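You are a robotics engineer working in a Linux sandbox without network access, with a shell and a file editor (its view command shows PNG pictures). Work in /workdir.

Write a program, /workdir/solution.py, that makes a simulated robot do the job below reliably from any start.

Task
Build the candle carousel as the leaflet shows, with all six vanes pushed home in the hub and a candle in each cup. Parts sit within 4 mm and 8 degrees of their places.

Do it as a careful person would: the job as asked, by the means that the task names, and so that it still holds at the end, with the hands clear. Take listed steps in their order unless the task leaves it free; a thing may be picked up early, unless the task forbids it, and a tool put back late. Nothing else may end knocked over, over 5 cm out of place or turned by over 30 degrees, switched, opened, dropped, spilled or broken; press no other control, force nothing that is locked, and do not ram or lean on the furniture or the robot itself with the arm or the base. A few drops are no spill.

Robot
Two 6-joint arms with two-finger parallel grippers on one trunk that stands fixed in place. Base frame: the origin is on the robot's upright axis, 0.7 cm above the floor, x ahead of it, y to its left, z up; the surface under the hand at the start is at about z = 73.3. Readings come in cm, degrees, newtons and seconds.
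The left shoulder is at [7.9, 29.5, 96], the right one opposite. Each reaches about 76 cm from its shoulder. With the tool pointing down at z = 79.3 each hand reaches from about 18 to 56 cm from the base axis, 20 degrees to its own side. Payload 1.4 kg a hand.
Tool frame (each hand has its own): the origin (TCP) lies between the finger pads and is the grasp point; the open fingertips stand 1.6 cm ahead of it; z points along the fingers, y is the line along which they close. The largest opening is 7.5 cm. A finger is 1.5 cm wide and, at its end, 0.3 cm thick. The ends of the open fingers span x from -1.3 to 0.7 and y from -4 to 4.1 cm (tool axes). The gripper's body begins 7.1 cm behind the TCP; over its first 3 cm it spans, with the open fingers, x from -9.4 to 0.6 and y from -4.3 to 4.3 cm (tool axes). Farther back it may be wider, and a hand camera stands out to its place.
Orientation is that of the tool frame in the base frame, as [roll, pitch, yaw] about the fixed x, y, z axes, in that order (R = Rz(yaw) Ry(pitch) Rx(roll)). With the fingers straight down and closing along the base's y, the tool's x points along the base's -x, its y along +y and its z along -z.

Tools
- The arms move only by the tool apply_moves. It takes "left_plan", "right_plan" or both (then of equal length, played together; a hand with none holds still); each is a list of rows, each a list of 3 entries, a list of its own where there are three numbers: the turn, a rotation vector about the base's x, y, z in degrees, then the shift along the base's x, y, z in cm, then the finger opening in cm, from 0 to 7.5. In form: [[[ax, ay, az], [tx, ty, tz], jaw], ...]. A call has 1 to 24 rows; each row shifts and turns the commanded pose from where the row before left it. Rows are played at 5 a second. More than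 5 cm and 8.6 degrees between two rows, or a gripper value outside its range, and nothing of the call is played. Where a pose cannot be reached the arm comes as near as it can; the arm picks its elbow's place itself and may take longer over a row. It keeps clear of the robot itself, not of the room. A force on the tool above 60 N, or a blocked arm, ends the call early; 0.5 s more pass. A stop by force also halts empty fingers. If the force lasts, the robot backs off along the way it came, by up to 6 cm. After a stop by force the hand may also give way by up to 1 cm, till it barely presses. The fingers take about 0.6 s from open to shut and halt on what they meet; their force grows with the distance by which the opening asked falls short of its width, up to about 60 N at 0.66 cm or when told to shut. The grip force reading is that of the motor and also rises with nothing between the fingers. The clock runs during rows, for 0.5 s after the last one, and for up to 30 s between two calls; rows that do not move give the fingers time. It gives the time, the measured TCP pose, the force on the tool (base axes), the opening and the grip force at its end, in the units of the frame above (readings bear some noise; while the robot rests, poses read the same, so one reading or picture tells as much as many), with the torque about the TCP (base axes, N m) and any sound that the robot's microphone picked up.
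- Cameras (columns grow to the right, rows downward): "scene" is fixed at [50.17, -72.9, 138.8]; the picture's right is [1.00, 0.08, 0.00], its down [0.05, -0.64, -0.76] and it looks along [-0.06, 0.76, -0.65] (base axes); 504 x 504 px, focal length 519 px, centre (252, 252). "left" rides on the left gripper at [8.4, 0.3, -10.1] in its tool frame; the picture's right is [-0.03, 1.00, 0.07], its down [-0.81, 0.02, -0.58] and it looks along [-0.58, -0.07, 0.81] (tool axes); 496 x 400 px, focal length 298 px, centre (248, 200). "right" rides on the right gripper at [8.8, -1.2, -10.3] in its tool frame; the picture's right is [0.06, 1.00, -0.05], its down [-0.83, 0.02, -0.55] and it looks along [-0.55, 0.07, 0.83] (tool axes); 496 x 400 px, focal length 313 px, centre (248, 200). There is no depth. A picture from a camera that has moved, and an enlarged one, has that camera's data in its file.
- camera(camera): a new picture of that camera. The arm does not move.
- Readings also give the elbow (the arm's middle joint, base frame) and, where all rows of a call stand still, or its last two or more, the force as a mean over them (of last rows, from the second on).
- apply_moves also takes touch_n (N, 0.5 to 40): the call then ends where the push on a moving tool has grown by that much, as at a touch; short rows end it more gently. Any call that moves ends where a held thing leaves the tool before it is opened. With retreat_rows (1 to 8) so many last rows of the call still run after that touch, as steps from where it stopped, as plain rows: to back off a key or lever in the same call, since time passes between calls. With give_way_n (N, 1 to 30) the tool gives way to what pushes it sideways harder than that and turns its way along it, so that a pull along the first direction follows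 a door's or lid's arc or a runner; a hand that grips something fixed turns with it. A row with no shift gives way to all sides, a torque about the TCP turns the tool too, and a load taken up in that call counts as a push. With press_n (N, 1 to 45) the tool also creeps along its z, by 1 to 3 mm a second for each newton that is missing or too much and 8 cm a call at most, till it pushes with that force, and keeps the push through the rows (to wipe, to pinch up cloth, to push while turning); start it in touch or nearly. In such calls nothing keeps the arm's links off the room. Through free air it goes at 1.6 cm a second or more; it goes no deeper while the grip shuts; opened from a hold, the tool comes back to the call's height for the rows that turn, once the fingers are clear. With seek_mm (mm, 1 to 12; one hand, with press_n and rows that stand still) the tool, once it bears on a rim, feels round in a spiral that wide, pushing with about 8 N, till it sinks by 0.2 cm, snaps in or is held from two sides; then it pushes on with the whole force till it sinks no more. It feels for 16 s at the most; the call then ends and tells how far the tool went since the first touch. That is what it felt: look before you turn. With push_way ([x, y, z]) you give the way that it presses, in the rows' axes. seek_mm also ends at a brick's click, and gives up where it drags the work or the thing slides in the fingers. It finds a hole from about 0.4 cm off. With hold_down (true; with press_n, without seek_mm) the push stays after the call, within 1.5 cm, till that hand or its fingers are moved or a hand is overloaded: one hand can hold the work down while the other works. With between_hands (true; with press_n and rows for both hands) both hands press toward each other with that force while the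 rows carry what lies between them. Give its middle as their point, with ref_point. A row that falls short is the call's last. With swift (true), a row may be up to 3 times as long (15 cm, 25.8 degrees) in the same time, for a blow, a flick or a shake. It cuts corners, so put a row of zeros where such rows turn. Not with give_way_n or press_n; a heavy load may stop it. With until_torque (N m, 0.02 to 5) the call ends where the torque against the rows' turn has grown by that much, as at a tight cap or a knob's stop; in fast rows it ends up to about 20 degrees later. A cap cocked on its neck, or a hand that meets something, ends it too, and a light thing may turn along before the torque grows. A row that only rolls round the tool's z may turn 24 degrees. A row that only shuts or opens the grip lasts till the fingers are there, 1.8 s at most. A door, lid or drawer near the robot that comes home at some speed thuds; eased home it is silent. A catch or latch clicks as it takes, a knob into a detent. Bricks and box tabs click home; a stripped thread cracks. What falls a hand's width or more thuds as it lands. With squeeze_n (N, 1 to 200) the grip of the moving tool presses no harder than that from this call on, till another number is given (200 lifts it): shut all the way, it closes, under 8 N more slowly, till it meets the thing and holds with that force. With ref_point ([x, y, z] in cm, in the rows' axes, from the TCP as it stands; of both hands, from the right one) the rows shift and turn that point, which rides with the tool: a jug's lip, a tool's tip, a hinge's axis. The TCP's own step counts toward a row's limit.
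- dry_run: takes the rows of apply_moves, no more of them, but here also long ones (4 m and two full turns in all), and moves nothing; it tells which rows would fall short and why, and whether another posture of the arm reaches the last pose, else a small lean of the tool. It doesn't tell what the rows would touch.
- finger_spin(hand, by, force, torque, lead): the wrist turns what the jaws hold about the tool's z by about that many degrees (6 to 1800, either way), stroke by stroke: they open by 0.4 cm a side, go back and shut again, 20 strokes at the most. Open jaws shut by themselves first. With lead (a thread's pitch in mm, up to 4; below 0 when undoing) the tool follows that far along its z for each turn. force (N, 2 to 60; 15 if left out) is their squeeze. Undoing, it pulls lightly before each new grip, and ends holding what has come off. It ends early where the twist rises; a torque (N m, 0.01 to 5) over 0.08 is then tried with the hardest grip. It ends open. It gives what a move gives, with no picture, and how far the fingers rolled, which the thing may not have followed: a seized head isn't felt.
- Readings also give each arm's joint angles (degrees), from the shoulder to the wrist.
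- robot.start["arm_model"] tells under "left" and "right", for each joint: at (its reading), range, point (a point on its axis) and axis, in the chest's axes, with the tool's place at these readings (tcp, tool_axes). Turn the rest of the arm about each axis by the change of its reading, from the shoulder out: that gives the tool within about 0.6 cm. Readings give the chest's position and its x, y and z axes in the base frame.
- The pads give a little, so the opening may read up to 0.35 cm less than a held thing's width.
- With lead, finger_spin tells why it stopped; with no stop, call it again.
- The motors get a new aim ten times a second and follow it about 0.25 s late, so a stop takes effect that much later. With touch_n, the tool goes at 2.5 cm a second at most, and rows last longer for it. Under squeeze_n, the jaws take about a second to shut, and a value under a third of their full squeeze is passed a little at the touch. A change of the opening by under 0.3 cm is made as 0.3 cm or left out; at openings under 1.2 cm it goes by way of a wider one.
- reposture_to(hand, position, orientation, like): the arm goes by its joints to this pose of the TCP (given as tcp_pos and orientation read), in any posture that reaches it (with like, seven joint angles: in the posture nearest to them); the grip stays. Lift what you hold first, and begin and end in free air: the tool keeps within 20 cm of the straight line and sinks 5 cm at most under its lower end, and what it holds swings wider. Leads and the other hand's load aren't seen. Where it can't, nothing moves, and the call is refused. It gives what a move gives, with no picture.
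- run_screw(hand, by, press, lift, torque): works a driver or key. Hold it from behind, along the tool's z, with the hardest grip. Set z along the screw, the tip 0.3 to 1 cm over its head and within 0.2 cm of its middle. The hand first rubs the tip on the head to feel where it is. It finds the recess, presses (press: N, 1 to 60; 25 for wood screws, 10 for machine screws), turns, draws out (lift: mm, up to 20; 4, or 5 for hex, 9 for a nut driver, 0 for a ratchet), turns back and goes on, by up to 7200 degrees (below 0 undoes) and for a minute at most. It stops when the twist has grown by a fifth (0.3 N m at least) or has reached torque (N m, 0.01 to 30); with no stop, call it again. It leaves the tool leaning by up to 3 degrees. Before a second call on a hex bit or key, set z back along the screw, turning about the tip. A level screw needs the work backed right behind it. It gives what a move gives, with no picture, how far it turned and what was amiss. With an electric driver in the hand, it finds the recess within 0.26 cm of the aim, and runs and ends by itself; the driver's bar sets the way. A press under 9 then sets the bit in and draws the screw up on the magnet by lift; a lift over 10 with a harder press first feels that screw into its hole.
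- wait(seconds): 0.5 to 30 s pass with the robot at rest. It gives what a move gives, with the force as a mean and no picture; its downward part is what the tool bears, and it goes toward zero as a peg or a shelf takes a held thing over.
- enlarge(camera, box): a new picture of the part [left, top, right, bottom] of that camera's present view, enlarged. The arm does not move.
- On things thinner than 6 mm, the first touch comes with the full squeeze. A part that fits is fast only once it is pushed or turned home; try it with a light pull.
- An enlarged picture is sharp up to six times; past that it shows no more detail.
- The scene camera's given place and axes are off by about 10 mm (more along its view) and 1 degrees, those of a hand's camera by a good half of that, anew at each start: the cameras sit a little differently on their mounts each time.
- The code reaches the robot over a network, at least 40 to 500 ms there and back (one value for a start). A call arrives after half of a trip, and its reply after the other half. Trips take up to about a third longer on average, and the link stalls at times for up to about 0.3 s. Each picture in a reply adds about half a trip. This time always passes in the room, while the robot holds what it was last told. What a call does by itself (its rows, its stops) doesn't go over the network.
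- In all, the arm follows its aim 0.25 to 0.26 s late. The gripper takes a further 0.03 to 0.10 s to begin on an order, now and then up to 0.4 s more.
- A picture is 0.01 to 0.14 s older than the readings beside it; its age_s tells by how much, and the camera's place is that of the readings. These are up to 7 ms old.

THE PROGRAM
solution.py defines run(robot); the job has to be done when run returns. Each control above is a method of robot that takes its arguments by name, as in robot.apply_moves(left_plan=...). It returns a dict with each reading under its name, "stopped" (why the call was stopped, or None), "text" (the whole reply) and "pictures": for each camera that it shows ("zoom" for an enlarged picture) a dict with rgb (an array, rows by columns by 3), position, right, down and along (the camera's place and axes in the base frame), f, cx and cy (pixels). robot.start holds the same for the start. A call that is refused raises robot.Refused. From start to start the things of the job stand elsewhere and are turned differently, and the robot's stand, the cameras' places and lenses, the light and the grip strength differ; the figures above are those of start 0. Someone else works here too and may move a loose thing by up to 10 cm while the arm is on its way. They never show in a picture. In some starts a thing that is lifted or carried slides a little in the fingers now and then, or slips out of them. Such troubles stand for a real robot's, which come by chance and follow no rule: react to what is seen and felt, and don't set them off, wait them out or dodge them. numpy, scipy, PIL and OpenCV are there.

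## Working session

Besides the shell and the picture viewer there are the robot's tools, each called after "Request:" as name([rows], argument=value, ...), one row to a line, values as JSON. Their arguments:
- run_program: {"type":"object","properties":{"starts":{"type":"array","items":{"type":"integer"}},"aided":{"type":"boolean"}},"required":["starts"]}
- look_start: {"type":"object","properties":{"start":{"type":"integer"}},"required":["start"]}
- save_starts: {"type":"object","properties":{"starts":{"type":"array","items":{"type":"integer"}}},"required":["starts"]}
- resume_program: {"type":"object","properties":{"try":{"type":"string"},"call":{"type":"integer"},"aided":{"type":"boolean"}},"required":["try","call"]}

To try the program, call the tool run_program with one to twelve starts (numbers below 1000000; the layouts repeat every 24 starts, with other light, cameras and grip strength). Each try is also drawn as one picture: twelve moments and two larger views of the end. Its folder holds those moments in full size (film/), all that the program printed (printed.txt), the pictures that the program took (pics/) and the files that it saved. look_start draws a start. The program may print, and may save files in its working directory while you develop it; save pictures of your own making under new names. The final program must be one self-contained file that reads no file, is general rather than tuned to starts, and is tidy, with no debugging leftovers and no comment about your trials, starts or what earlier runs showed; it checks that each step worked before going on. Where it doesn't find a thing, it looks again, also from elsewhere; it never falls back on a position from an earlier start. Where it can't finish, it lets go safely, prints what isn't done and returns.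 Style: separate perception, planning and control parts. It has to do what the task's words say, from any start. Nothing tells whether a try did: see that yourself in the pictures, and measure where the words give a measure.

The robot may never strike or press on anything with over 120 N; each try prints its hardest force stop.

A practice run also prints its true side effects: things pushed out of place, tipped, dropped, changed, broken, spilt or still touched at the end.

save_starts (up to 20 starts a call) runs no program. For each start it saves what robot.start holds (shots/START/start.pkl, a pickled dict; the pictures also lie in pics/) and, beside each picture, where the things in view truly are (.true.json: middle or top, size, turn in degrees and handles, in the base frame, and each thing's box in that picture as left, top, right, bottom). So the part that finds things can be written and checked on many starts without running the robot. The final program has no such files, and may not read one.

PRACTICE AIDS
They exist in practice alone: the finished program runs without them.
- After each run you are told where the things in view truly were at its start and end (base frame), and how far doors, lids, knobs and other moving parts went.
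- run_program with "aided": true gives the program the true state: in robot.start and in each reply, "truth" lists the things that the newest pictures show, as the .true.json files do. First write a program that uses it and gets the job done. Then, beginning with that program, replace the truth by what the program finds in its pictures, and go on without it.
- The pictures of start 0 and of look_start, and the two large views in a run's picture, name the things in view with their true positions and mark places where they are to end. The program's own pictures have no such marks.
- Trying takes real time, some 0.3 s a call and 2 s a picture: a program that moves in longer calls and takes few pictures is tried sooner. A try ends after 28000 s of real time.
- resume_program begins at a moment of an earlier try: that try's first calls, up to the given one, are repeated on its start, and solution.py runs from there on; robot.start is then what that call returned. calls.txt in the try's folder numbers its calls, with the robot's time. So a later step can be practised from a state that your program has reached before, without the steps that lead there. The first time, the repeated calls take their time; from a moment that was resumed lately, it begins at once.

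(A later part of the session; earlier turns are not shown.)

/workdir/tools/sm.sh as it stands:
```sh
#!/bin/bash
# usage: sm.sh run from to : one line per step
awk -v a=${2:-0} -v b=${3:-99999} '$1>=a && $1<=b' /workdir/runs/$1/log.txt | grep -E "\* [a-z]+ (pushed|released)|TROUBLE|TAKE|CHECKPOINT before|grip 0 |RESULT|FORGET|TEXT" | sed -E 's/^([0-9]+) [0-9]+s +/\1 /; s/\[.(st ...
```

```bash
cd /workdir && ls runs | tail -20 && wc -l src/*.py && cat runs/036_start247/printed.txt | tail -30 && tools/sm.sh 036_start247 1174 | head -150
```

```text
033_start3
033_start5
033_start6
033_start8
033_start9
034_start240
034_start244
034_start247
034_start251
034_start252
034_start253
034_start254
034_start255
034_start256
034_start257
034_start258
034_start259
035_start255
036_start247
mock
   197 src/a_geom.py
   134 src/b_shapes.py
   132 src/c_kit.py
    86 src/d_view.py
   140 src/e_fit.py
   107 src/f_belief.py
   176 src/g_world.py
   341 src/h_eyes.py
   142 src/i_plan.py
   454 src/i_tasks.py
   134 src/j_drive.py
   702 src/k_job.py
  2745 total
034_start247 1174
the vane has not slid as it should
the fingers did not close on the vane
the hands find no place to pass the vane
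there is no place to put the vane down
there is no place to put the vane down
there is no place to put the vane down
there is no place to put the vane down

1174 vane;1189 TROUBLE the vane has not slid as it should ;1189 FORGET vane [41.63 -31.35 75.79];1203 FORGET vane [71.19 33.88 75.79];1204 FORGET vane [63.55 27.24 76.81];1205 FORGET vane [66.32 31.55 76.4];
1206 vane;1206 r:vane [41 -26 75.96] t3 y70;g1.29;1217 TROUBLE the fingers did not close on the vane ;
1222 vane;1222 r:vane [41 -26 76.03] t24 y70;g1.29;1242 l:vane [42 -10 108.65] t82 y-17;g0.11;1272 r:hub [48 12 96.41] t67 y4;g4.92;8N:0.91;14N:0.08;20N:0.08;rel [0.04 0.01 0.79];
1337 vane;1337 r:vane [65 -15 75.06] t36 y61;g0.85;1364 TROUBLE the hands find no place to pass the vane ;
1367 vane;1367 TROUBLE there is no place to put the vane down ;
1370 vane;1370 TROUBLE there is no place to put the vane down ;
1379 vane;1379 TROUBLE there is no place to put the vane down ;
1382 vane;1382 TROUBLE there is no place to put the vane down ;
```

```bash
cd /workdir && cat src/k_job.py
```

```text
PINCH = np.array([-0.2, 0, 0.9])  # about where the fingers bear on what they hold


class Hands:
    """The moves of the two hands, each checked by the cameras."""

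    def __init__(self, robot):
        self.world = World(robot.start)
        self.belief = self.world.belief
        self.eyes = Eyes(robot, self.world)
        self.servos = {arm: Servo(robot, self.world, arm) for arm in self.world.arms}
        self.seats = leaflet()

    @property
    def hub_seat(self):
        return next(seat for seat in self.seats if seat.kind == "hub")

    def go(self, arm, q, opening=None, alone=True):
        """Take a free way to a posture; if the arm works alone, the other one makes way."""
        other, servo = self.world.other(arm), self.servos[arm]

        def move():
            postures = Space(self.world, arm, max(opening or 0, arm.opening), other.q).route(q)
            servo.jaw = opening or servo.jaw
            servo.glide(postures)

        if alone:
            self.make_way(arm, q)
        try:
            move()
        except NoWay:
            if not alone:
                raise
            self.park(other)
            move()

    def park(self, arm):
        if travel(parked(arm) - arm.q) > 3:
            self.go(arm, parked(arm), alone=False)

    def make_way(self, arm, q):
        if crowded(self.world, arm, q):
            self.park(self.world.other(arm))

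    def aim_camera(self, arm, *wanted):
        """Bring a hand's camera to a viewpoint, if there is one."""
        q = viewpoint(self.world, arm, *wanted)
        if q is not None and travel(q - arm.q) > 4:
            self.go(arm, q, None if self.world.held_by(arm) else 7.5, alone=False)
        return q is not None

    def watch_carousel(self, arm, height, *sights):
        target = np.r_[self.world.base.pose[:2, 3], height]
        self.aim_camera(arm, target, -35 * arm.outward, 30, 42, *sights)

    def observe(self, arm, part, guides):
        """See from two sides how a part stands to those that it is to meet."""
        things, beside = [*guides, part], self.world.other(arm).camera
        seen = [self.eyes.look(camera, *things, margin=0.7) for camera in (arm.camera, beside)]
        if seen[1][-1] is False and part.parent is arm.tool:
            seen[1][-1] = self.eyes.find_in_hand(arm, part, beside)
        if not (seen[0][-1] and seen[1][-1]):
            seen.append(self.eyes.look(self.world.overview, *things, margin=0.7, least=0.68))
        for thing, votes in zip(things, zip(*seen)):
            thing.astray = False in votes[:2] and votes.count(False) > votes.count(True)
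        if part.astray or all(guide.astray for guide in guides):
            raise Trouble(f"the {part.kind} or its seat is not where it should be")

    def sees(self, arm, part):
        """Whether a hand sees the part that it is to grip; two hands also see each other."""
        other = self.world.other(arm)
        if part.parent is not other.tool:
            return self.eyes.look(arm.camera, part)[0]
        offered = self.eyes.look(other.camera, part, arm.tool, margin=0.5)
        seen = self.eyes.look(arm.camera, other.tool, part)
        if offered[0] and seen[1] is False:
            self.belief.loosen(arm.tool, (0.5, 0.5, 0.5, 1, 1, 1))
            seen = self.eyes.look(arm.camera, part, other.tool, least=0.6)
            offered = self.eyes.look(other.camera, part, arm.tool, margin=0.5)
        return any(seen + offered[1:]) and offered[0]

    def jostled(self, part, amount=1.0):
        """Allow for a held part having slid in the fingers."""
        self.belief.loosen(part, amount * np.array((0.2, 0.03, 0.2, 1, 2, 1)), PINCH)

    def nudged(self, amount=1.0, touched=()):
        """Allow for the base having slid on the board, and for touched parts to lean on it."""
        self.belief.loosen(self.world.base, amount * np.array((0.2, 0.2, 0, 0, 0, 1)))
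        for part in touched:
            if part.parent is self.world.base:
                self.belief.loosen(part, amount * np.array((0, 0, 0, 1, 1, 0)))

    def reach(self, arm, part, grasp, away=None, alone=False):
        """Come at a part from the direction `away`, or else along the fingers."""
        servo, place, planned = self.servos[arm], part.pose, part.pose @ grasp.local
        away = -planned[:3, 2] if away is None else away
        all_round_alike = SYMMETRIES[part.kind] is ROUND and grasp.hold.facing is None

        def goal(back=0.0):
            now = spun_like(part.pose, place) if all_round_alike else part.pose
            return shift(*back * away) @ now @ grasp.local

        def strain():
            return Space(self.world, arm, grasp.opening, None, [part]).strain(goal()[None], -0.4)[0]

        def check():
            if not self.sees(arm, part):
                part.astray = True
                raise Trouble(f"the {part.kind} is not where it was")
            if alone and (length(gap(planned, goal()) / (1, 1, 1, 12, 12, 12)) > 1.3
                          or strain() > foreseen + 25):
                raise Trouble(f"the {part.kind} has moved")

        foreseen = strain()
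        self.world.tried.append(planned)
        if alone:
            self.make_way(arm, arm.joints_for(planned))
        self.go(arm, arm.joints_for(goal(5)), grasp.opening, alone)
        self.belief.loosen(part, (0.3, 0.3, 0.1, 1, 1, 3), apply(part.local, SHAPES[part.kind].middle))
        check()
        before, weights = 2.2 if part.parent.kind == "tool" else 1.5, np.diag([6, 6, 6, 0.3, 0.3, 0.3])
        servo.straight(goal(before))
        check()
        servo.steer(goal(before), grasp.pinch, weights / max(grasp.play, 1.5)
                    @ block_diag(np.eye(3) - 0.7 * np.outer(away, away), np.eye(3)), 5)
        servo.straight(goal())
        if grasp.play:
            servo.steer(goal(), grasp.pinch, weights)
            check()
            servo.steer(goal(), grasp.pinch, weights)
        self.report("grasping", arm.tool, goal())
        if length(gap(arm.tool.pose, goal())[:3]) > (0.7 if grasp.play else 1.5):
            raise Trouble(f"the fingers do not get to the {part.kind}")

    def close_on(self, arm, part, grasp, away=None, alone=False):
        self.reach(arm, part, grasp, away, alone)
        self.servos[arm].grip(0, squeeze_n=40 if alone else 200)
        arm.grasp = grasp
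        if not self.grips(arm):
            raise Trouble(f"the fingers did not close on the {part.kind}")
        self.belief.attach(part, arm.tool)
        self.belief.loosen(part, (0.1, 0.2, 0.1, 3, 2, 3), grasp.pinch)

    @staticmethod
    def grips(arm):
        return -0.5 < arm.opening - arm.grasp.width < 0.3

    def confirm_held(self, arm, part):
        if not self.grips(arm) or self.eyes.look(arm.camera, part)[0] is False:
            raise Trouble(f"the {part.kind} is not in the hand as it was")

    def back_off(self, arm):
        """Open the fingers a little and draw them back."""
        servo = self.servos[arm]
        if servo.jaw == 0:
            servo.grip(min(max(arm.opening, arm.grasp.width) + 1.6, 7.5))
        for distance in (5, 3, 1.5):
            if arm.room(arm.joints_for(arm.tool.pose @ shift(z=-distance))) > 0:
                with suppress(NoWay):
                    servo.straight(arm.tool.pose @ shift(z=-distance), 1.5)
                    break

    def let_go(self, arm, part, onto):
        self.belief.attach(part, onto)
        self.belief.loosen(part, (0.15, 0.15, 0.2, 1, 1, 2))
        self.back_off(arm)

    def pick_up(self, arm, part, grasp):
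        self.close_on(arm, part, grasp, overhead(part.pose @ grasp.local), alone=True)
        lifted = shift(z=3.5) @ arm.tool.pose
        self.servos[arm].straight(lifted)
        if gap(arm.tool.pose, lifted)[2] > 2.5:
            self.let_go(arm, part, self.world.board)
            raise Trouble(f"the {part.kind} does not come free")
        if not (self.grips(arm) and self.eyes.find_in_hand(arm, part, arm.camera)):
            self.confirm_held(arm, part)

    def drag(self, arm, part, touch, slide):
        """Set the shut fingers on a part, and slide it along the board."""
        servo = self.servos[arm]
        self.reach(arm, part, touch, Z, alone=True)
        end = shift(*slide) @ part.pose @ touch.local
        servo.straight(end, 0.6)
        part.local = inverse(part.parent.pose) @ shift(*slide) @ part.pose
        self.belief.loosen(part, (1, 1, 0.2, 8, 8, 10), apply(part.local, SHAPES[part.kind].middle))
        servo.straight(shift(z=6) @ end)
        servo.grip(5)
        part.astray = not self.eyes.look(arm.camera, part, margin=3)[0]
        if part.astray:
            raise Trouble(f"the {part.kind} has not slid as it should")

    def put_down(self, arm, part):
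        tool = plan_rest(self.world, arm, part)
        self.go(arm, arm.joints_for(shift(z=4) @ tool))
        self.servos[arm].straight(tool)
        self.let_go(arm, part, self.world.board)
        part.astray = True

    def hand_over(self, giver, part, grasps):
        """Pass a part to the other hand, which takes it with one of the given grasps."""
        taker = self.world.other(giver)
        plan = partial(plan_meeting, self.world, giver, part,
                       replace(giver.grasp, local=inverse(part.local)))
        meeting = plan(replace(grasps, play=3.5), 1.0) or plan(grasps, 1.0) or plan(grasps, 0.3)
        if not meeting:
            raise Trouble(f"the hands find no place to pass the {part.kind}")
        self.world.tried.append(giver.tool_at(meeting[0]))
        self.go(giver, meeting[0])
        self.jostled(part, 2)
        self.confirm_held(giver, part)
        self.close_on(taker, part, meeting[1])
        self.back_off(giver)
        self.confirm_held(taker, part)

    def push(self, arm, tool, point, force, shake=1.5, anchor=None):
        """Bear on a pose with a force; the other hand, if at an `anchor`, bears against it."""
        servo, other = self.servos[arm], self.servos[self.world.other(arm)]
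        way, partner = unit(force + 1e-6), None
        amount = min(length(force), servo.strength(point, way))
        if anchor is not None:
            contact = apply(inverse(other.arm.tool.pose) @ arm.tool.pose, point)
            amount = min(amount, other.strength(contact, way))
            partner = other, other.pushing(anchor, contact, -amount * (way + 0.1 * Z), shake / 2)
        servo.play(servo.pushing(tool, point, amount * way, shake), partner, rehearse=amount > 0)

    def enter(self, arm, part, mouth, way, guides, twist):
        """Bring the held part's origin to the pose `mouth()` and a little way through it."""
        servo = self.servos[arm]

        def goal(back):
            return shift(*-back * way) @ mouth() @ inverse(part.local)

        def short():
            return (mouth() - part.pose)[:3, 3] @ way

        def aside():
            return length(np.cross((mouth() - part.pose)[:3, 3], way))

        turning = 0.2 * np.eye(3) + twist * np.outer(way, way)
        for _ in range(4):
            servo.straight(goal(0.8))
            servo.steer(goal(0.7), part.local[:3, 3], np.diag([3, 3, 3, 1, 1, 0.5]))
            for back in (0.25, -0.4):
                self.jostled(part, 0.2)
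                self.observe(arm, part, guides)
                arcs = servo.jacobian(part.local[:3, 3])[:3].T
                joint = np.abs(unit(arcs[:3]) @ way).argmax()
                across = np.eye(3) - np.outer(arcs[joint], way) / (arcs[joint] @ way)
                servo.steer(goal(0), part.local[:3, 3], block_diag(18 * across, turning))
                step = max(short() - back, 0) / (arcs[joint] @ way)
                servo.glide([arm.q + step * np.eye(6)[joint]], 0.4)
                self.report(f"at {back}", part, mouth())
            if short() > -0.25 or aside() > 0.4:
                self.push(arm, goal(-0.4), part.local[:3, 3], 1.5 * way)
                self.jostled(part)
                self.nudged(1, guides)
                self.observe(arm, part, guides)
                self.report("shaken", part, mouth())
            # A vane's tenon fits so tightly that it goes no farther than its bevel without force.
            most_short, most_aside = (0.15, 0.25) if part.kind == "vane" else (-0.1, 0.1)
            if short() < most_short and aside() < (0.5 if short() < -0.25 else most_aside):
                return
        raise Trouble(f"the {part.kind} does not go in")

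    def start_in(self, arm, part, seat, home):
        """Carry a held part to its seat and start it there, turned about as in the pose `home`."""
        world, way = self.world, seat.direction(self.world)

        def place(back=0.0):
            return shift(*-back * way) @ seat.nearest(world, home)

        def on_shaft():
            return pose(place()[:3, :3], world.points(world.the("turntable"), SHAFT_TOP * Z))

        def on_posts():
            a, b = (world.points(post, POST_TOP * Z) for post in world.of_kind("post"))
            askew = wrap(heading(b - a) - heading(place()[:3, 0]), 180)
            return pose(rot(askew * Z) @ place()[:3, :3], (a + b) / 2)

        mouths = [(lambda: place(world.scale * seat.depth), world.of_kind(seat.host),
                   0.3 * (part.kind == "vane"))]
        if part.kind == "bridge":
            mouths = [(on_shaft, world.of_kind("turntable") + world.of_kind("post"), 0.5),
                      (on_posts, world.of_kind("post"), 2)]
        mouth, guides, _ = mouths[0]
        world.tried.append(home @ inverse(part.local))
        self.go(arm, arm.joints_for(shift(*-1.5 * way) @ mouth() @ inverse(part.local)),
                alone=part.kind != "vane")
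        if part.kind != "vane":
            screens = [each for each in (arm.tool, *world.parts) if each not in (part, *guides)]
            self.watch_carousel(world.other(arm), home[2, 3], (mouth()[:3, 3], part.pose[:3, 3]), screens)
        self.jostled(part, 2)
        self.nudged(0.7, guides)
        self.observe(arm, part, guides)
        try:
            for mouth, guides, twist in mouths:
                self.enter(arm, part, mouth, way, guides, twist)
        except Trouble:
            self.draw_out(arm, part, seat)
            raise
        seat.part = part

    def draw_out(self, arm, part, seat):
        """Draw a part back from a seat that it has not entered; if it sticks, it has after all."""
        world, start, seat.part = self.world, arm.tool.pose, None
        distance = world.scale * seat.depth + 1.5 - seat.errors(world, part)[0]
        base_stood = seat.host == "base" and self.eyes.look(arm.camera, world.base, least=0.65)[0]
        self.servos[arm].straight(shift(*-distance * seat.direction(world)) @ start)
        self.nudged()
        if base_stood and self.eyes.look(arm.camera, world.base)[0] is False:
            self.servos[arm].straight(start)  # the base hangs on the part, and is set down again
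            part.local = inverse(arm.tool.pose) @ seat.nearest(world, part.pose)
            self.jostled(part, 2)
< truncated lines 314-372 >
...       raise Trouble("the hub does not turn round")

    def lean(self):
        """How far the hub stands beside the base's axis."""
        return gap(self.world.base.pose, self.world.the("hub").pose)[:3] * (1, 1, 0)

    def leave_hub(self, holder):
        """Let go of the hub. The shaft has leant to go along with it, and may now sway back."""
        turntable = self.world.the("turntable")
        self.nudged(2, [turntable])
        self.let_go(holder, self.hub_seat.part, turntable)
        self.hub_seat.confine(self.world)
        self.nudged(1.5, [turntable])

    def report(self, what, part, seat):
        pass


# ----------------------------------------------------------------------------------------
# The job.
# ----------------------------------------------------------------------------------------

class Job(Hands):
    """Builds the carousel seat by seat, and takes stock anew when a step goes wrong."""

    def __init__(self, robot):
        super().__init__(robot)
        self.vane_force = 8
        self.straightenings = 0

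    def wake(self):
        """Raise and park the arms, and find how the cameras sit on the hands."""
        for arm, servo in self.servos.items():
            raised, views = np.r_[arm.q[0], parked(arm)[1:]], []
            for q, opening in zip(np.linspace(raised, parked(arm), 3), (2, 4.5, 7.5)):
                servo.jaw = opening
                servo.glide([q])
                views.append((self.eyes.snap(arm.camera), arm.opening))
            self.eyes.locate_camera(arm, views)

    def survey(self):
        """Find all parts, and calibrate each arm by views of them from several sides."""
        world = self.world
        self.eyes.review(world.overview)
        for arm, pan in itertools.product(world.arms, (-30, -5, -55)):
            if not world.base:
                self.servos[arm].glide([np.r_[pan * arm.outward, parked(arm)[1:]]])
                self.eyes.review(arm.camera)
                self.servos[arm].glide([parked(arm)])
        if not world.base:
            raise Trouble("the base is not to be seen")
        for arm in world.arms:
            for where in ((0, 50, 48), (30, 60, 38), (-30, 60, 38), (0, 65, 28)):
                if self.aim_camera(arm, world.middle(world.base), *where):
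                    self.eyes.review(arm.camera, seek=False)
            self.watch_carousel(arm, world.middle(world.base)[2])
        self.search(world.middle(world.base))

    def search(self, near):
        """Look for missing parts, beginning at a point and going on all over the work area."""
        world = self.world
        spots = block((29, 52), (-42, -18, 6, 28, 48), (world.board.pose[2, 3],))
        spots = [np.r_[near[:2], spots[0, 2]], *spots[np.argsort(length(spots - near))]]
        for count, spot in enumerate(spots):
            if count % 4 == 0 and self.eyes.missing():
                self.eyes.review(world.overview)
            if not self.eyes.missing():
                return
            arm = world.arms[int(spot[1] < world.base.pose[1, 3])]
            self.park(world.other(arm))
            if self.aim_camera(arm, spot, 0, 65, 36):
                self.eyes.review(arm.camera)

    def fetch(self, seat):
        """Get a part for the seat into a hand that can seat it, and return that hand's arm."""
        world = self.world
        for _ in range(4):
            held = [part for part in map(world.held_by, world.arms) if part]
            parts = held or ([seat.part] if seat.part else world.loose())
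            parts = [part for part in parts if part.kind == seat.kind]
            plan = plan_fetch(world, parts, seat)
            if not plan:
                self.empty_hands()
                for part in parts:
                    part.astray = True
                raise Trouble(f"there is no way to grasp a {seat.kind}")
            if plan.slide is not None:
                self.drag(plan.arm, plan.part, plan.grasp, plan.slide)
                continue
            if plan.part is seat.part:
                self.close_on(plan.arm, plan.part, plan.grasp, alone=True)
            elif not held:
                self.pick_up(plan.arm, plan.part, plan.grasp)
            if plan.relay:
                self.hand_over(plan.arm, plan.part, plan.relay)
                return world.other(plan.arm)
            if not plan.staged:
                return plan.arm
            self.put_down(plan.arm, plan.part)
        raise Trouble(f"no hand can take a {seat.kind} to its seat")

    def fit_from_above(self, seat):
        world = self.world
        arm = self.fetch(seat)
        part = world.held_by(arm)
        if not seat.part:
            self.eyes.find_base(world.overview)
            cost, home = plan_home(world, arm, part, replace(arm.grasp, local=inverse(part.local)), seat)
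            if not np.isfinite(cost):
                raise Trouble(f"the {part.kind} can't be seated as it is held")
            self.start_in(arm, part, seat, home)
        self.press_home(arm, seat, (3, 9, 14, 20, 28))
        self.let_go(arm, part, world.the(seat.host))
        self.nudged(0.5, world.of_kind(seat.host))
        self.verify(arm, seat)

    def fit_vane(self, seat):
        world = self.world
        if seat.part:
            arm, seats = world.arms[0], [seat]
            blade = next(HOLDS["vane"][0].grasps("vane", world.scale))
            grasp = replace(blade, local=blade.local[0])
        else:
            arm, seats = self.fetch(seat), [each for each in self.seats if not each.part]
            grasp = replace(arm.grasp, local=inverse(world.held_by(arm).local))
        holder = world.other(arm)
        self.eyes.find_base(world.overview)
        station = plan_station(world, arm, grasp)[1]
        if not station:
            raise Trouble("the hands can't meet at the hub")
        self.go(arm, arm.joints_for(station.standby))
        seat = self.turn_hub(holder, station, seats)
        if seat.part:
            turned = length(rotvec(inverse(station.standby) @ seat.part.pose @ blade.local))
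            self.close_on(arm, seat.part, replace(blade, local=blade.local[turned.argmin()]))
        else:
            self.start_in(arm, world.held_by(arm), seat, world.held_by(arm).pose)
        forces = range(max(self.vane_force - 6, 8), 51, 6)
        too_little = self.press_home(arm, seat, forces, holder.tool.pose)
        self.vane_force = min(too_little, 26)
        self.let_go(arm, seat.part, world.the("hub"))
        self.leave_hub(holder)
        self.verify(arm, seat)

    def verify(self, arm, seat):
        """Check a part that has been let go."""
        self.gauge(arm, seat)
        self.report(f"released {seat.errors(self.world, seat.part)}", seat.part, seat.nearest(self.world, seat.part.pose))
        seat.presses += 1
        seat.judge(self.world)
        if not seat.done:
            raise Trouble(f"the {seat.kind} is not home")

    def straighten(self):
        """Bring the hub over the base's middle, so that the shaft and the posts stand upright."""
        world, hub = self.world, self.hub_seat.part
        self.straightenings += 1
        arm = self.fetch(self.hub_seat)
        self.watch_carousel(world.other(arm), hub.pose[2, 3] - 10)
        for _ in range(4):
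            self.jostled(hub, 0.5)
            self.nudged()
            self.observe(arm, hub, [world.base])
            upright = pose(rot(heading(hub.pose[:3, 0]) * Z), hub.pose[:3, 3] - self.lean())
            self.report("straightening", hub, upright)
            if length(self.lean()) < 0.1:
                break
            self.servos[arm].steer(upright @ inverse(hub.local), hub.local[:3, 3],
                                   np.diag([15, 15, 6, 0.4, 0.4, 0.2]))
        self.leave_hub(arm)

    def empty_hands(self):
        for arm in self.world.arms:
            if self.world.held_by(arm):
                self.put_down(arm, self.world.held_by(arm))

    def next_seat(self):
        """The first seat still to be done; of one kind, those with a started part come first."""
        waiting = [seat for seat in self.seats if not seat.done]
        return min(waiting, key=lambda seat: (seat.kind != waiting[0].kind, not seat.part), default=None)

    def trace(self, arm, part):
        """See where a part is that has left a hand, be it in a seat."""
        world = self.world
        places = [seat.nearest(world, part.pose) for seat in self.seats if seat.kind == part.kind
                  and not seat.part and length(seat.errors(world, part)[:2]) < 7]
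        part.astray = not self.eyes.regain(self.eyes.snap(arm.camera), arm.camera, part,
                                           [part.pose, *places])

    def free_hands(self):
        """Let go of all but a part that is being carried and is surely still held."""
        world = self.world
        for arm in sorted(world.arms, key=lambda arm: world.held_by(arm) in world.of_kind("hub")):
            part = world.held_by(arm)
            seat = next((seat for seat in self.seats if part and seat.part is part), None)
            if seat and not seat.done and self.grips(arm) and not seat.engages(world, part):
                self.draw_out(arm, part, seat)
            if not part:
                if self.servos[arm].jaw == 0 or Space(world, arm, arm.opening, None).clearance(
                        arm.q[None])[0, 0] < 1.5:
                    self.back_off(arm)
            elif seat is self.hub_seat and seat.done:
                self.leave_hub(arm)
            elif seat and seat.part:
                self.let_go(arm, part, world.the(seat.host))
                with suppress(Trouble):
                    self.verify(arm, seat)
            elif not self.grips(arm):
                self.let_go(arm, part, world.board)
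                self.trace(arm, part)
            else:
                part.astray = not self.eyes.find_in_hand(arm, part, arm.camera)
        for arm in world.arms:
            if world.held_by(arm) and world.held_by(arm).astray:
                self.put_down(arm, world.held_by(arm))

    def take_stock(self, thorough):
        """Find again what has moved or got lost."""
        world = self.world
        self.free_hands()
        near = world.middle(world.base)
        for part in world.loose():
            if part.astray:
                near = world.middle(part)
                world.forget(part)
        self.eyes.find_board()
        if self.eyes.find_base(world.overview) is False or thorough or any(
                part.astray for part in world.parts):
            self.inspect()
        self.search(near)
        due = self.next_seat()
        for seat in [seat for seat in self.seats if due and seat.kind == due.kind]:
            if seat.part and not seat.done and not seat.engages(world, seat.part):
                self.belief.attach(seat.part, world.board)
                seat.vacate()
            for part in world.loose(seat.kind):
                if not seat.part and seat.engages(world, part):
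                    seat.part = part
                    self.belief.attach(part, world.the(seat.host))

    def question(self, seat):
        """Allow for a part having moved in its seat."""
        self.belief.loosen(seat.part, (0.4, 0.4, 0.2, 1.5, 1.5, 1.5))
        seat.confine(self.world)

    def inspect(self):
        """Look the carousel over from both sides, and note which parts aren't home after all."""
        world, seats = self.world, [seat for seat in self.seats if seat.part]
        sightings, lost = {seat: [False] * seat.part.astray for seat in seats}, []
        self.nudged()
        for seat in seats:
            self.question(seat)
        for arm in world.arms:
            if not world.held_by(arm) and self.aim_camera(arm, world.points(world.base, 10 * Z),
                                                          -25 * arm.outward, 35, 40):
                lost.append(self.eyes.find_base(arm.camera) is False)
                corners = [world.points(part, SHAPES[part.kind].corners)
                           for part in (world.base, *(seat.part for seat in seats))]
                view = self.eyes.snap(arm.camera, surroundings(np.vstack(corners), 1.5))
                self.eyes.find_turns(view, arm.camera)
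                for seat in seats:
                    sightings[seat].append(self.eyes.match(view, arm.camera, seat.part))
        if all(lost) and self.eyes.find_base(world.overview) is False:
            raise Trouble("the base is not to be seen")
        for part in world.parts:
            part.astray = False
        for seat, seen in sightings.items():
            self.report(f"inspected {seen} {seat.errors(world, seat.part)}", seat.part, seat.part.pose)
            if any(other.kind == seat.lock for other in seats):
                continue
            if not seat.holds(world) or False in seen:
                self.question(seat)
                seen += [self.eyes.look(camera, world.the(seat.host), seat.part)[1]
                         for camera in (*(arm.camera for arm in world.arms), world.overview)]
                self.report(f"reinspected {seen} {seat.errors(world, seat.part)}", seat.part, seat.part.pose)
            seat.judge(world)
            if seen.count(False) > 1 + seen.count(True):
                world.forget(seat.part)
                seat.vacate()

    def step(self):
        """Do the next thing that is to be done; False if all is done and has been checked."""
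        if self.next_seat() is None:
            self.inspect()
        seat = self.next_seat()
        if seat:
            (self.fit_vane if seat.kind == "vane" else self.fit_from_above)(seat)
        elif length(self.lean()) > 0.25 and self.straightenings < 3:
            self.straighten()
        else:
            return False
        self.world.tried.clear()
        return True

    def build(self):
        setbacks = 0
        for _ in range(6 * len(self.seats)):
            try:
                if setbacks:
                    self.take_stock(thorough=setbacks % 3 == 0)
                if not self.step():
                    return
                setbacks = 0
            except Trouble as trouble:
                setbacks += 1
                print(f"Setback: {trouble}.")
                if setbacks > 11:
                    return

    def withdraw(self):
        """Let go of everything and take the hands well clear."""
        for action in (self.free_hands, self.empty_hands,
                       *(partial(self.park, arm) for arm in self.world.arms * 2)):
            with suppress(Trouble):
                action()


def run(robot):
    job = Job(robot)
    try:
        job.wake()
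        job.survey()
    except Trouble as trouble:
        print(f"Setback: {trouble}.")
    if job.world.base:
        job.build()
        job.withdraw()
    undone = [seat.kind for seat in job.seats if not (seat.done and seat.holds(job.world))]
    print("Not in place: " + ", ".join(undone) + "." if undone else "The carousel is built.")
```

```bash
cd /workdir && sed -n 310,376p src/k_job.py; cat src/j_drive.py
```

```text
        if base_stood and self.eyes.look(arm.camera, world.base)[0] is False:
            self.servos[arm].straight(start)  # the base hangs on the part, and is set down again
            part.local = inverse(arm.tool.pose) @ seat.nearest(world, part.pose)
            self.jostled(part, 2)
        seat.part = part if seat.engages(world, part) else None

    def gauge(self, arm, seat):
        """The errors of a started part, as the cameras see them."""
        seat.confine(self.world)
        self.observe(arm, seat.part, self.world.of_kind(seat.host))
        return seat.errors(self.world, seat.part)

    def press(self, arm, seat, force, anchor):
        """Push a started part toward its home, and return its errors as then seen."""
        world, part = self.world, seat.part
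        self.push(arm, seat.nearest(world, part.pose) @ inverse(part.local), part.local[:3, 3],
                  force * seat.direction(world), anchor=anchor)
        self.jostled(part)
        if anchor is None:
            self.nudged(1, world.of_kind(seat.host))
        else:
            self.jostled(world.held_by(world.other(arm)), 0.5)
        self.belief.loosen(arm.tool, force / 40 * np.array([0.3, 0.3, 0.3, 1, 1, 1]))
        errors = self.gauge(arm, seat)
        self.report(f"pushed {force} {errors}", part, seat.nearest(world, part.pose))
        return errors

    def press_home(self, arm, seat, forces, anchor=None):
        """Press with one force after the other, and once more when the part is home. Returns the
        greatest force that was too little."""
        too_little, arrived = 0, False
        try:
            for force in forces:
                short, _, askew = self.press(arm, seat, force, anchor)
                outside = force > 22 and not seat.engages(self.world, seat.part)
                if outside or askew > 12 or (arrived and short < 0.2):
                    break
                arrived = short < 0.2
                too_little = too_little if arrived else force
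        finally:
            drift = pose() if anchor is None else anchor @ inverse(self.world.other(arm).tool.pose)
            self.push(arm, drift @ arm.tool.pose, PINCH, np.zeros(3), 0, anchor)
        if not seat.engages(self.world, seat.part):
            raise Trouble(f"the {seat.kind} does not go in")
        return too_little

    def turn_hub(self, holder, station, seats):
        """Take hold of the hub and turn it until one of the seats faces the station."""
        hub = self.world.the("hub")
        for _ in range(7):
            grasp, angle, seat = plan_stroke(self.world, holder, station, seats)
            self.close_on(holder, hub, grasp)
            self.confirm_held(holder, hub)
            start = hub.pose
            angle += wrap(station.facing - heading(start[:3, 0]) - angle, 60)
            end = pose(rot((heading(start[:3, 0]) + angle) * Z), start[:3, 3] - self.lean())
            self.servos[holder].follow([holder.joints_for(between(start, end, share) @ inverse(hub.local))
                                        for share in eased(int(abs(angle) / 4) + 2)])
            self.report(f"swung {angle}", hub, end)
            if seat:
                return seat
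            self.leave_hub(holder)
        raise Trouble("the hub does not turn round")

    def lean(self):
        """How far the hub stands beside the base's axis."""
        return gap(self.world.base.pose, self.world.the("hub").pose)[:3] * (1, 1, 0)
# ----------------------------------------------------------------------------------------
# Control: the joints are springs with friction, so all commands are worked out per joint.
# ----------------------------------------------------------------------------------------

FRICTION = np.array([0.25, 1.15, 0.85, 0.85, 0.6, 0.55])  # degrees by which a joint trails
FINEST = np.array([0.25, 0.25, 0.25, 0.07, 0.07, 0.15])  # the least step worth trying
FLEX = 0.075  # the share of a joint's lead by which its link bends besides
MOST_LEAD = 24.0  # beyond this, the robot takes the arm for blocked


def eased(count):
    """Shares of a way, up to the whole, that start and end gently."""
    return (1 - np.cos(np.linspace(0, np.pi, count + 1)[1:])) / 2


class Servo:
    """Commands one arm and keeps track of how far its joints trail the command."""

    def __init__(self, robot, world, arm):
        self.robot, self.world, self.arm = robot, world, arm
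        self.sent = arm.kinematics.forward(arm.q)
        self.jaw = 7.5
        self.lead = np.array([-FRICTION, FRICTION])  # going down, going up

    @property
    def slack(self):
        """The lead at which the joints push neither way."""
        return self.lead.mean(0)

    def lead_for(self, direction):
        return self.slack + direction * (self.lead[1] - self.lead[0]) / 2

    def rows(self, commands):
        low, high = self.arm.kinematics.limits.T
        rows = []
        for q in np.clip(commands, low + (0.5, 0.5, 8, 0.5, 0.5, 0.5), high - 0.5):
            step = gap(self.sent, self.arm.kinematics.forward(q))
            step /= max(1, length(step[:3]) / 4.9, length(step[3:]) / 8.5)
            self.sent = nudge(self.sent, step)
            rows.append([step[3:].tolist(), step[:3].tolist(), float(self.jaw)])
        return rows

    def play(self, commands, partner=None, rehearse=False, **options):
        """Send joint commands; `partner` is the other servo with as many commands of its own."""
        plans = [(self, commands)] + [partner] * bool(partner)
        for first in range(0, len(commands), 24):
            sent = {servo: servo.sent for servo, _ in plans}
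            rows = {f"{servo.arm.side}_plan": servo.rows(plan[first:first + 24])
                    for servo, plan in plans}
            try:
                if rehearse and "fall short" in self.robot.dry_run(**rows)["text"]:
                    raise NoWay("it would fall short")
                reply = self.robot.apply_moves(**rows, **options)
            except (NoWay, self.robot.Refused) as reason:
                for servo in sent:
                    servo.sent = sent[servo]
                raise NoWay(f"a move can't be made ({reason})") from reason
            stopped = reply["stopped"] or "out of reach" in reply["text"]
            for arm in self.world.arms:
                arm.flex = arm.flex * (not stopped)
                arm.read(reply)
            if stopped:
                for servo, _ in plans:
                    servo.sent = servo.arm.kinematics.forward(servo.arm.q + servo.slack)
                raise Trouble(f"the {self.arm.side} arm was stopped on its way")

    def grip(self, opening, **options):
        self.jaw = opening
        self.play([self.arm.q + self.slack] * 4, **options)

    def glide(self, postures, pace=3.0):
        """Move through free air by way of the postures, at most `pace` cm in a row."""
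        path = [self.arm.q]
        for q in postures:
            change = q - path[-1]
            count = max(travel(change) / pace, length([change[1:4].sum(), *change[[0, 4, 5]]]) / 6)
            path += list(path[-1] + np.outer(eased(int(1.4 * count) + 1), change))
        self.follow(path[1:])
        for joint in np.flatnonzero(np.abs(change) > 1.2):
            self.lead[int(change[joint] > 0), joint] += 0.3 * np.clip((q - self.arm.q)[joint], -2, 2)

    def follow(self, path):
        """Pass through one posture in each row."""
        trailing, commands = self.arm.q, []
        for q in (*path, path[-1], path[-1]):
            trailing = np.clip(trailing, q - 0.1, q + 0.1)
            commands.append(q + self.lead_for((q - trailing) / 0.1))
        self.play(commands + [path[-1] + self.slack], rehearse=True)

    def straight(self, tool, pace=1.0):
        """Move the tool to a nearby pose."""
        self.glide([self.arm.joints_for(tool)], pace)

    def jacobian(self, point):
        return self.arm.kinematics.jacobian(self.arm.q + self.arm.linkage.offsets, point)

    def steer(self, goal, point, weights, tries=10):
        """Tap the joints along until the weighted error of a point of the tool is under one."""
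        boost, aim = np.ones(6), self.arm.q
        for _ in range(tries):
            error = weights @ gap(self.arm.tool.pose @ shift(*point), goal @ shift(*point))
            if length(error) < 1:
                return True
            slopes, used = weights @ self.jacobian(point), np.ones(6)
            for _ in range(3):
                a = slopes * used
                change = np.linalg.solve(a.T @ a + np.diag((4 * FINEST)**2), a.T @ error)
                used = np.abs(change) > FINEST
            if not used.any() or boost.max() > 1.9:
                return not used.any()
            before, way = self.arm.q, np.sign(change) * used
            aim = np.where(used, before + change, aim)
            tap = aim + 0.5 * change * used + self.lead_for(1.15 * boost * way)
            self.play([tap, tap, aim + self.slack])
            share = (self.arm.q - before)[used] / change[used]
            boost[used] *= 1 + 0.15 * np.clip(1 - share, -1.5, 1)
        return False

    def strength(self, point, way):
        """The greatest force that a point of the tool can exert in a direction."""
        return MOST_LEAD / np.abs(deflection(self.arm, self.arm.q, point, way)).max()

    def pushing(self, tool, point, force, shake, rows=8):
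        """Commands that aim at a pose and bear on it with a force, shaking off the friction."""
        load = deflection(self.arm, self.arm.q, point, force)
        self.arm.flex = FLEX * load
        start = self.arm.kinematics.solve(self.sent)
        end = self.arm.joints_for(tool) + self.arm.flex + load + self.slack
        k = np.arange(1, rows + 1)[:, None]
        wobble = np.sin(np.radians(90 * k + np.array([45, 45, 225, 135, 45, 135]))) * 2**0.5
        ramp = np.minimum(k / (0.6 * rows), 1)
        return [*(start + (end - start) * ramp + shake * FRICTION * wobble), end]
```

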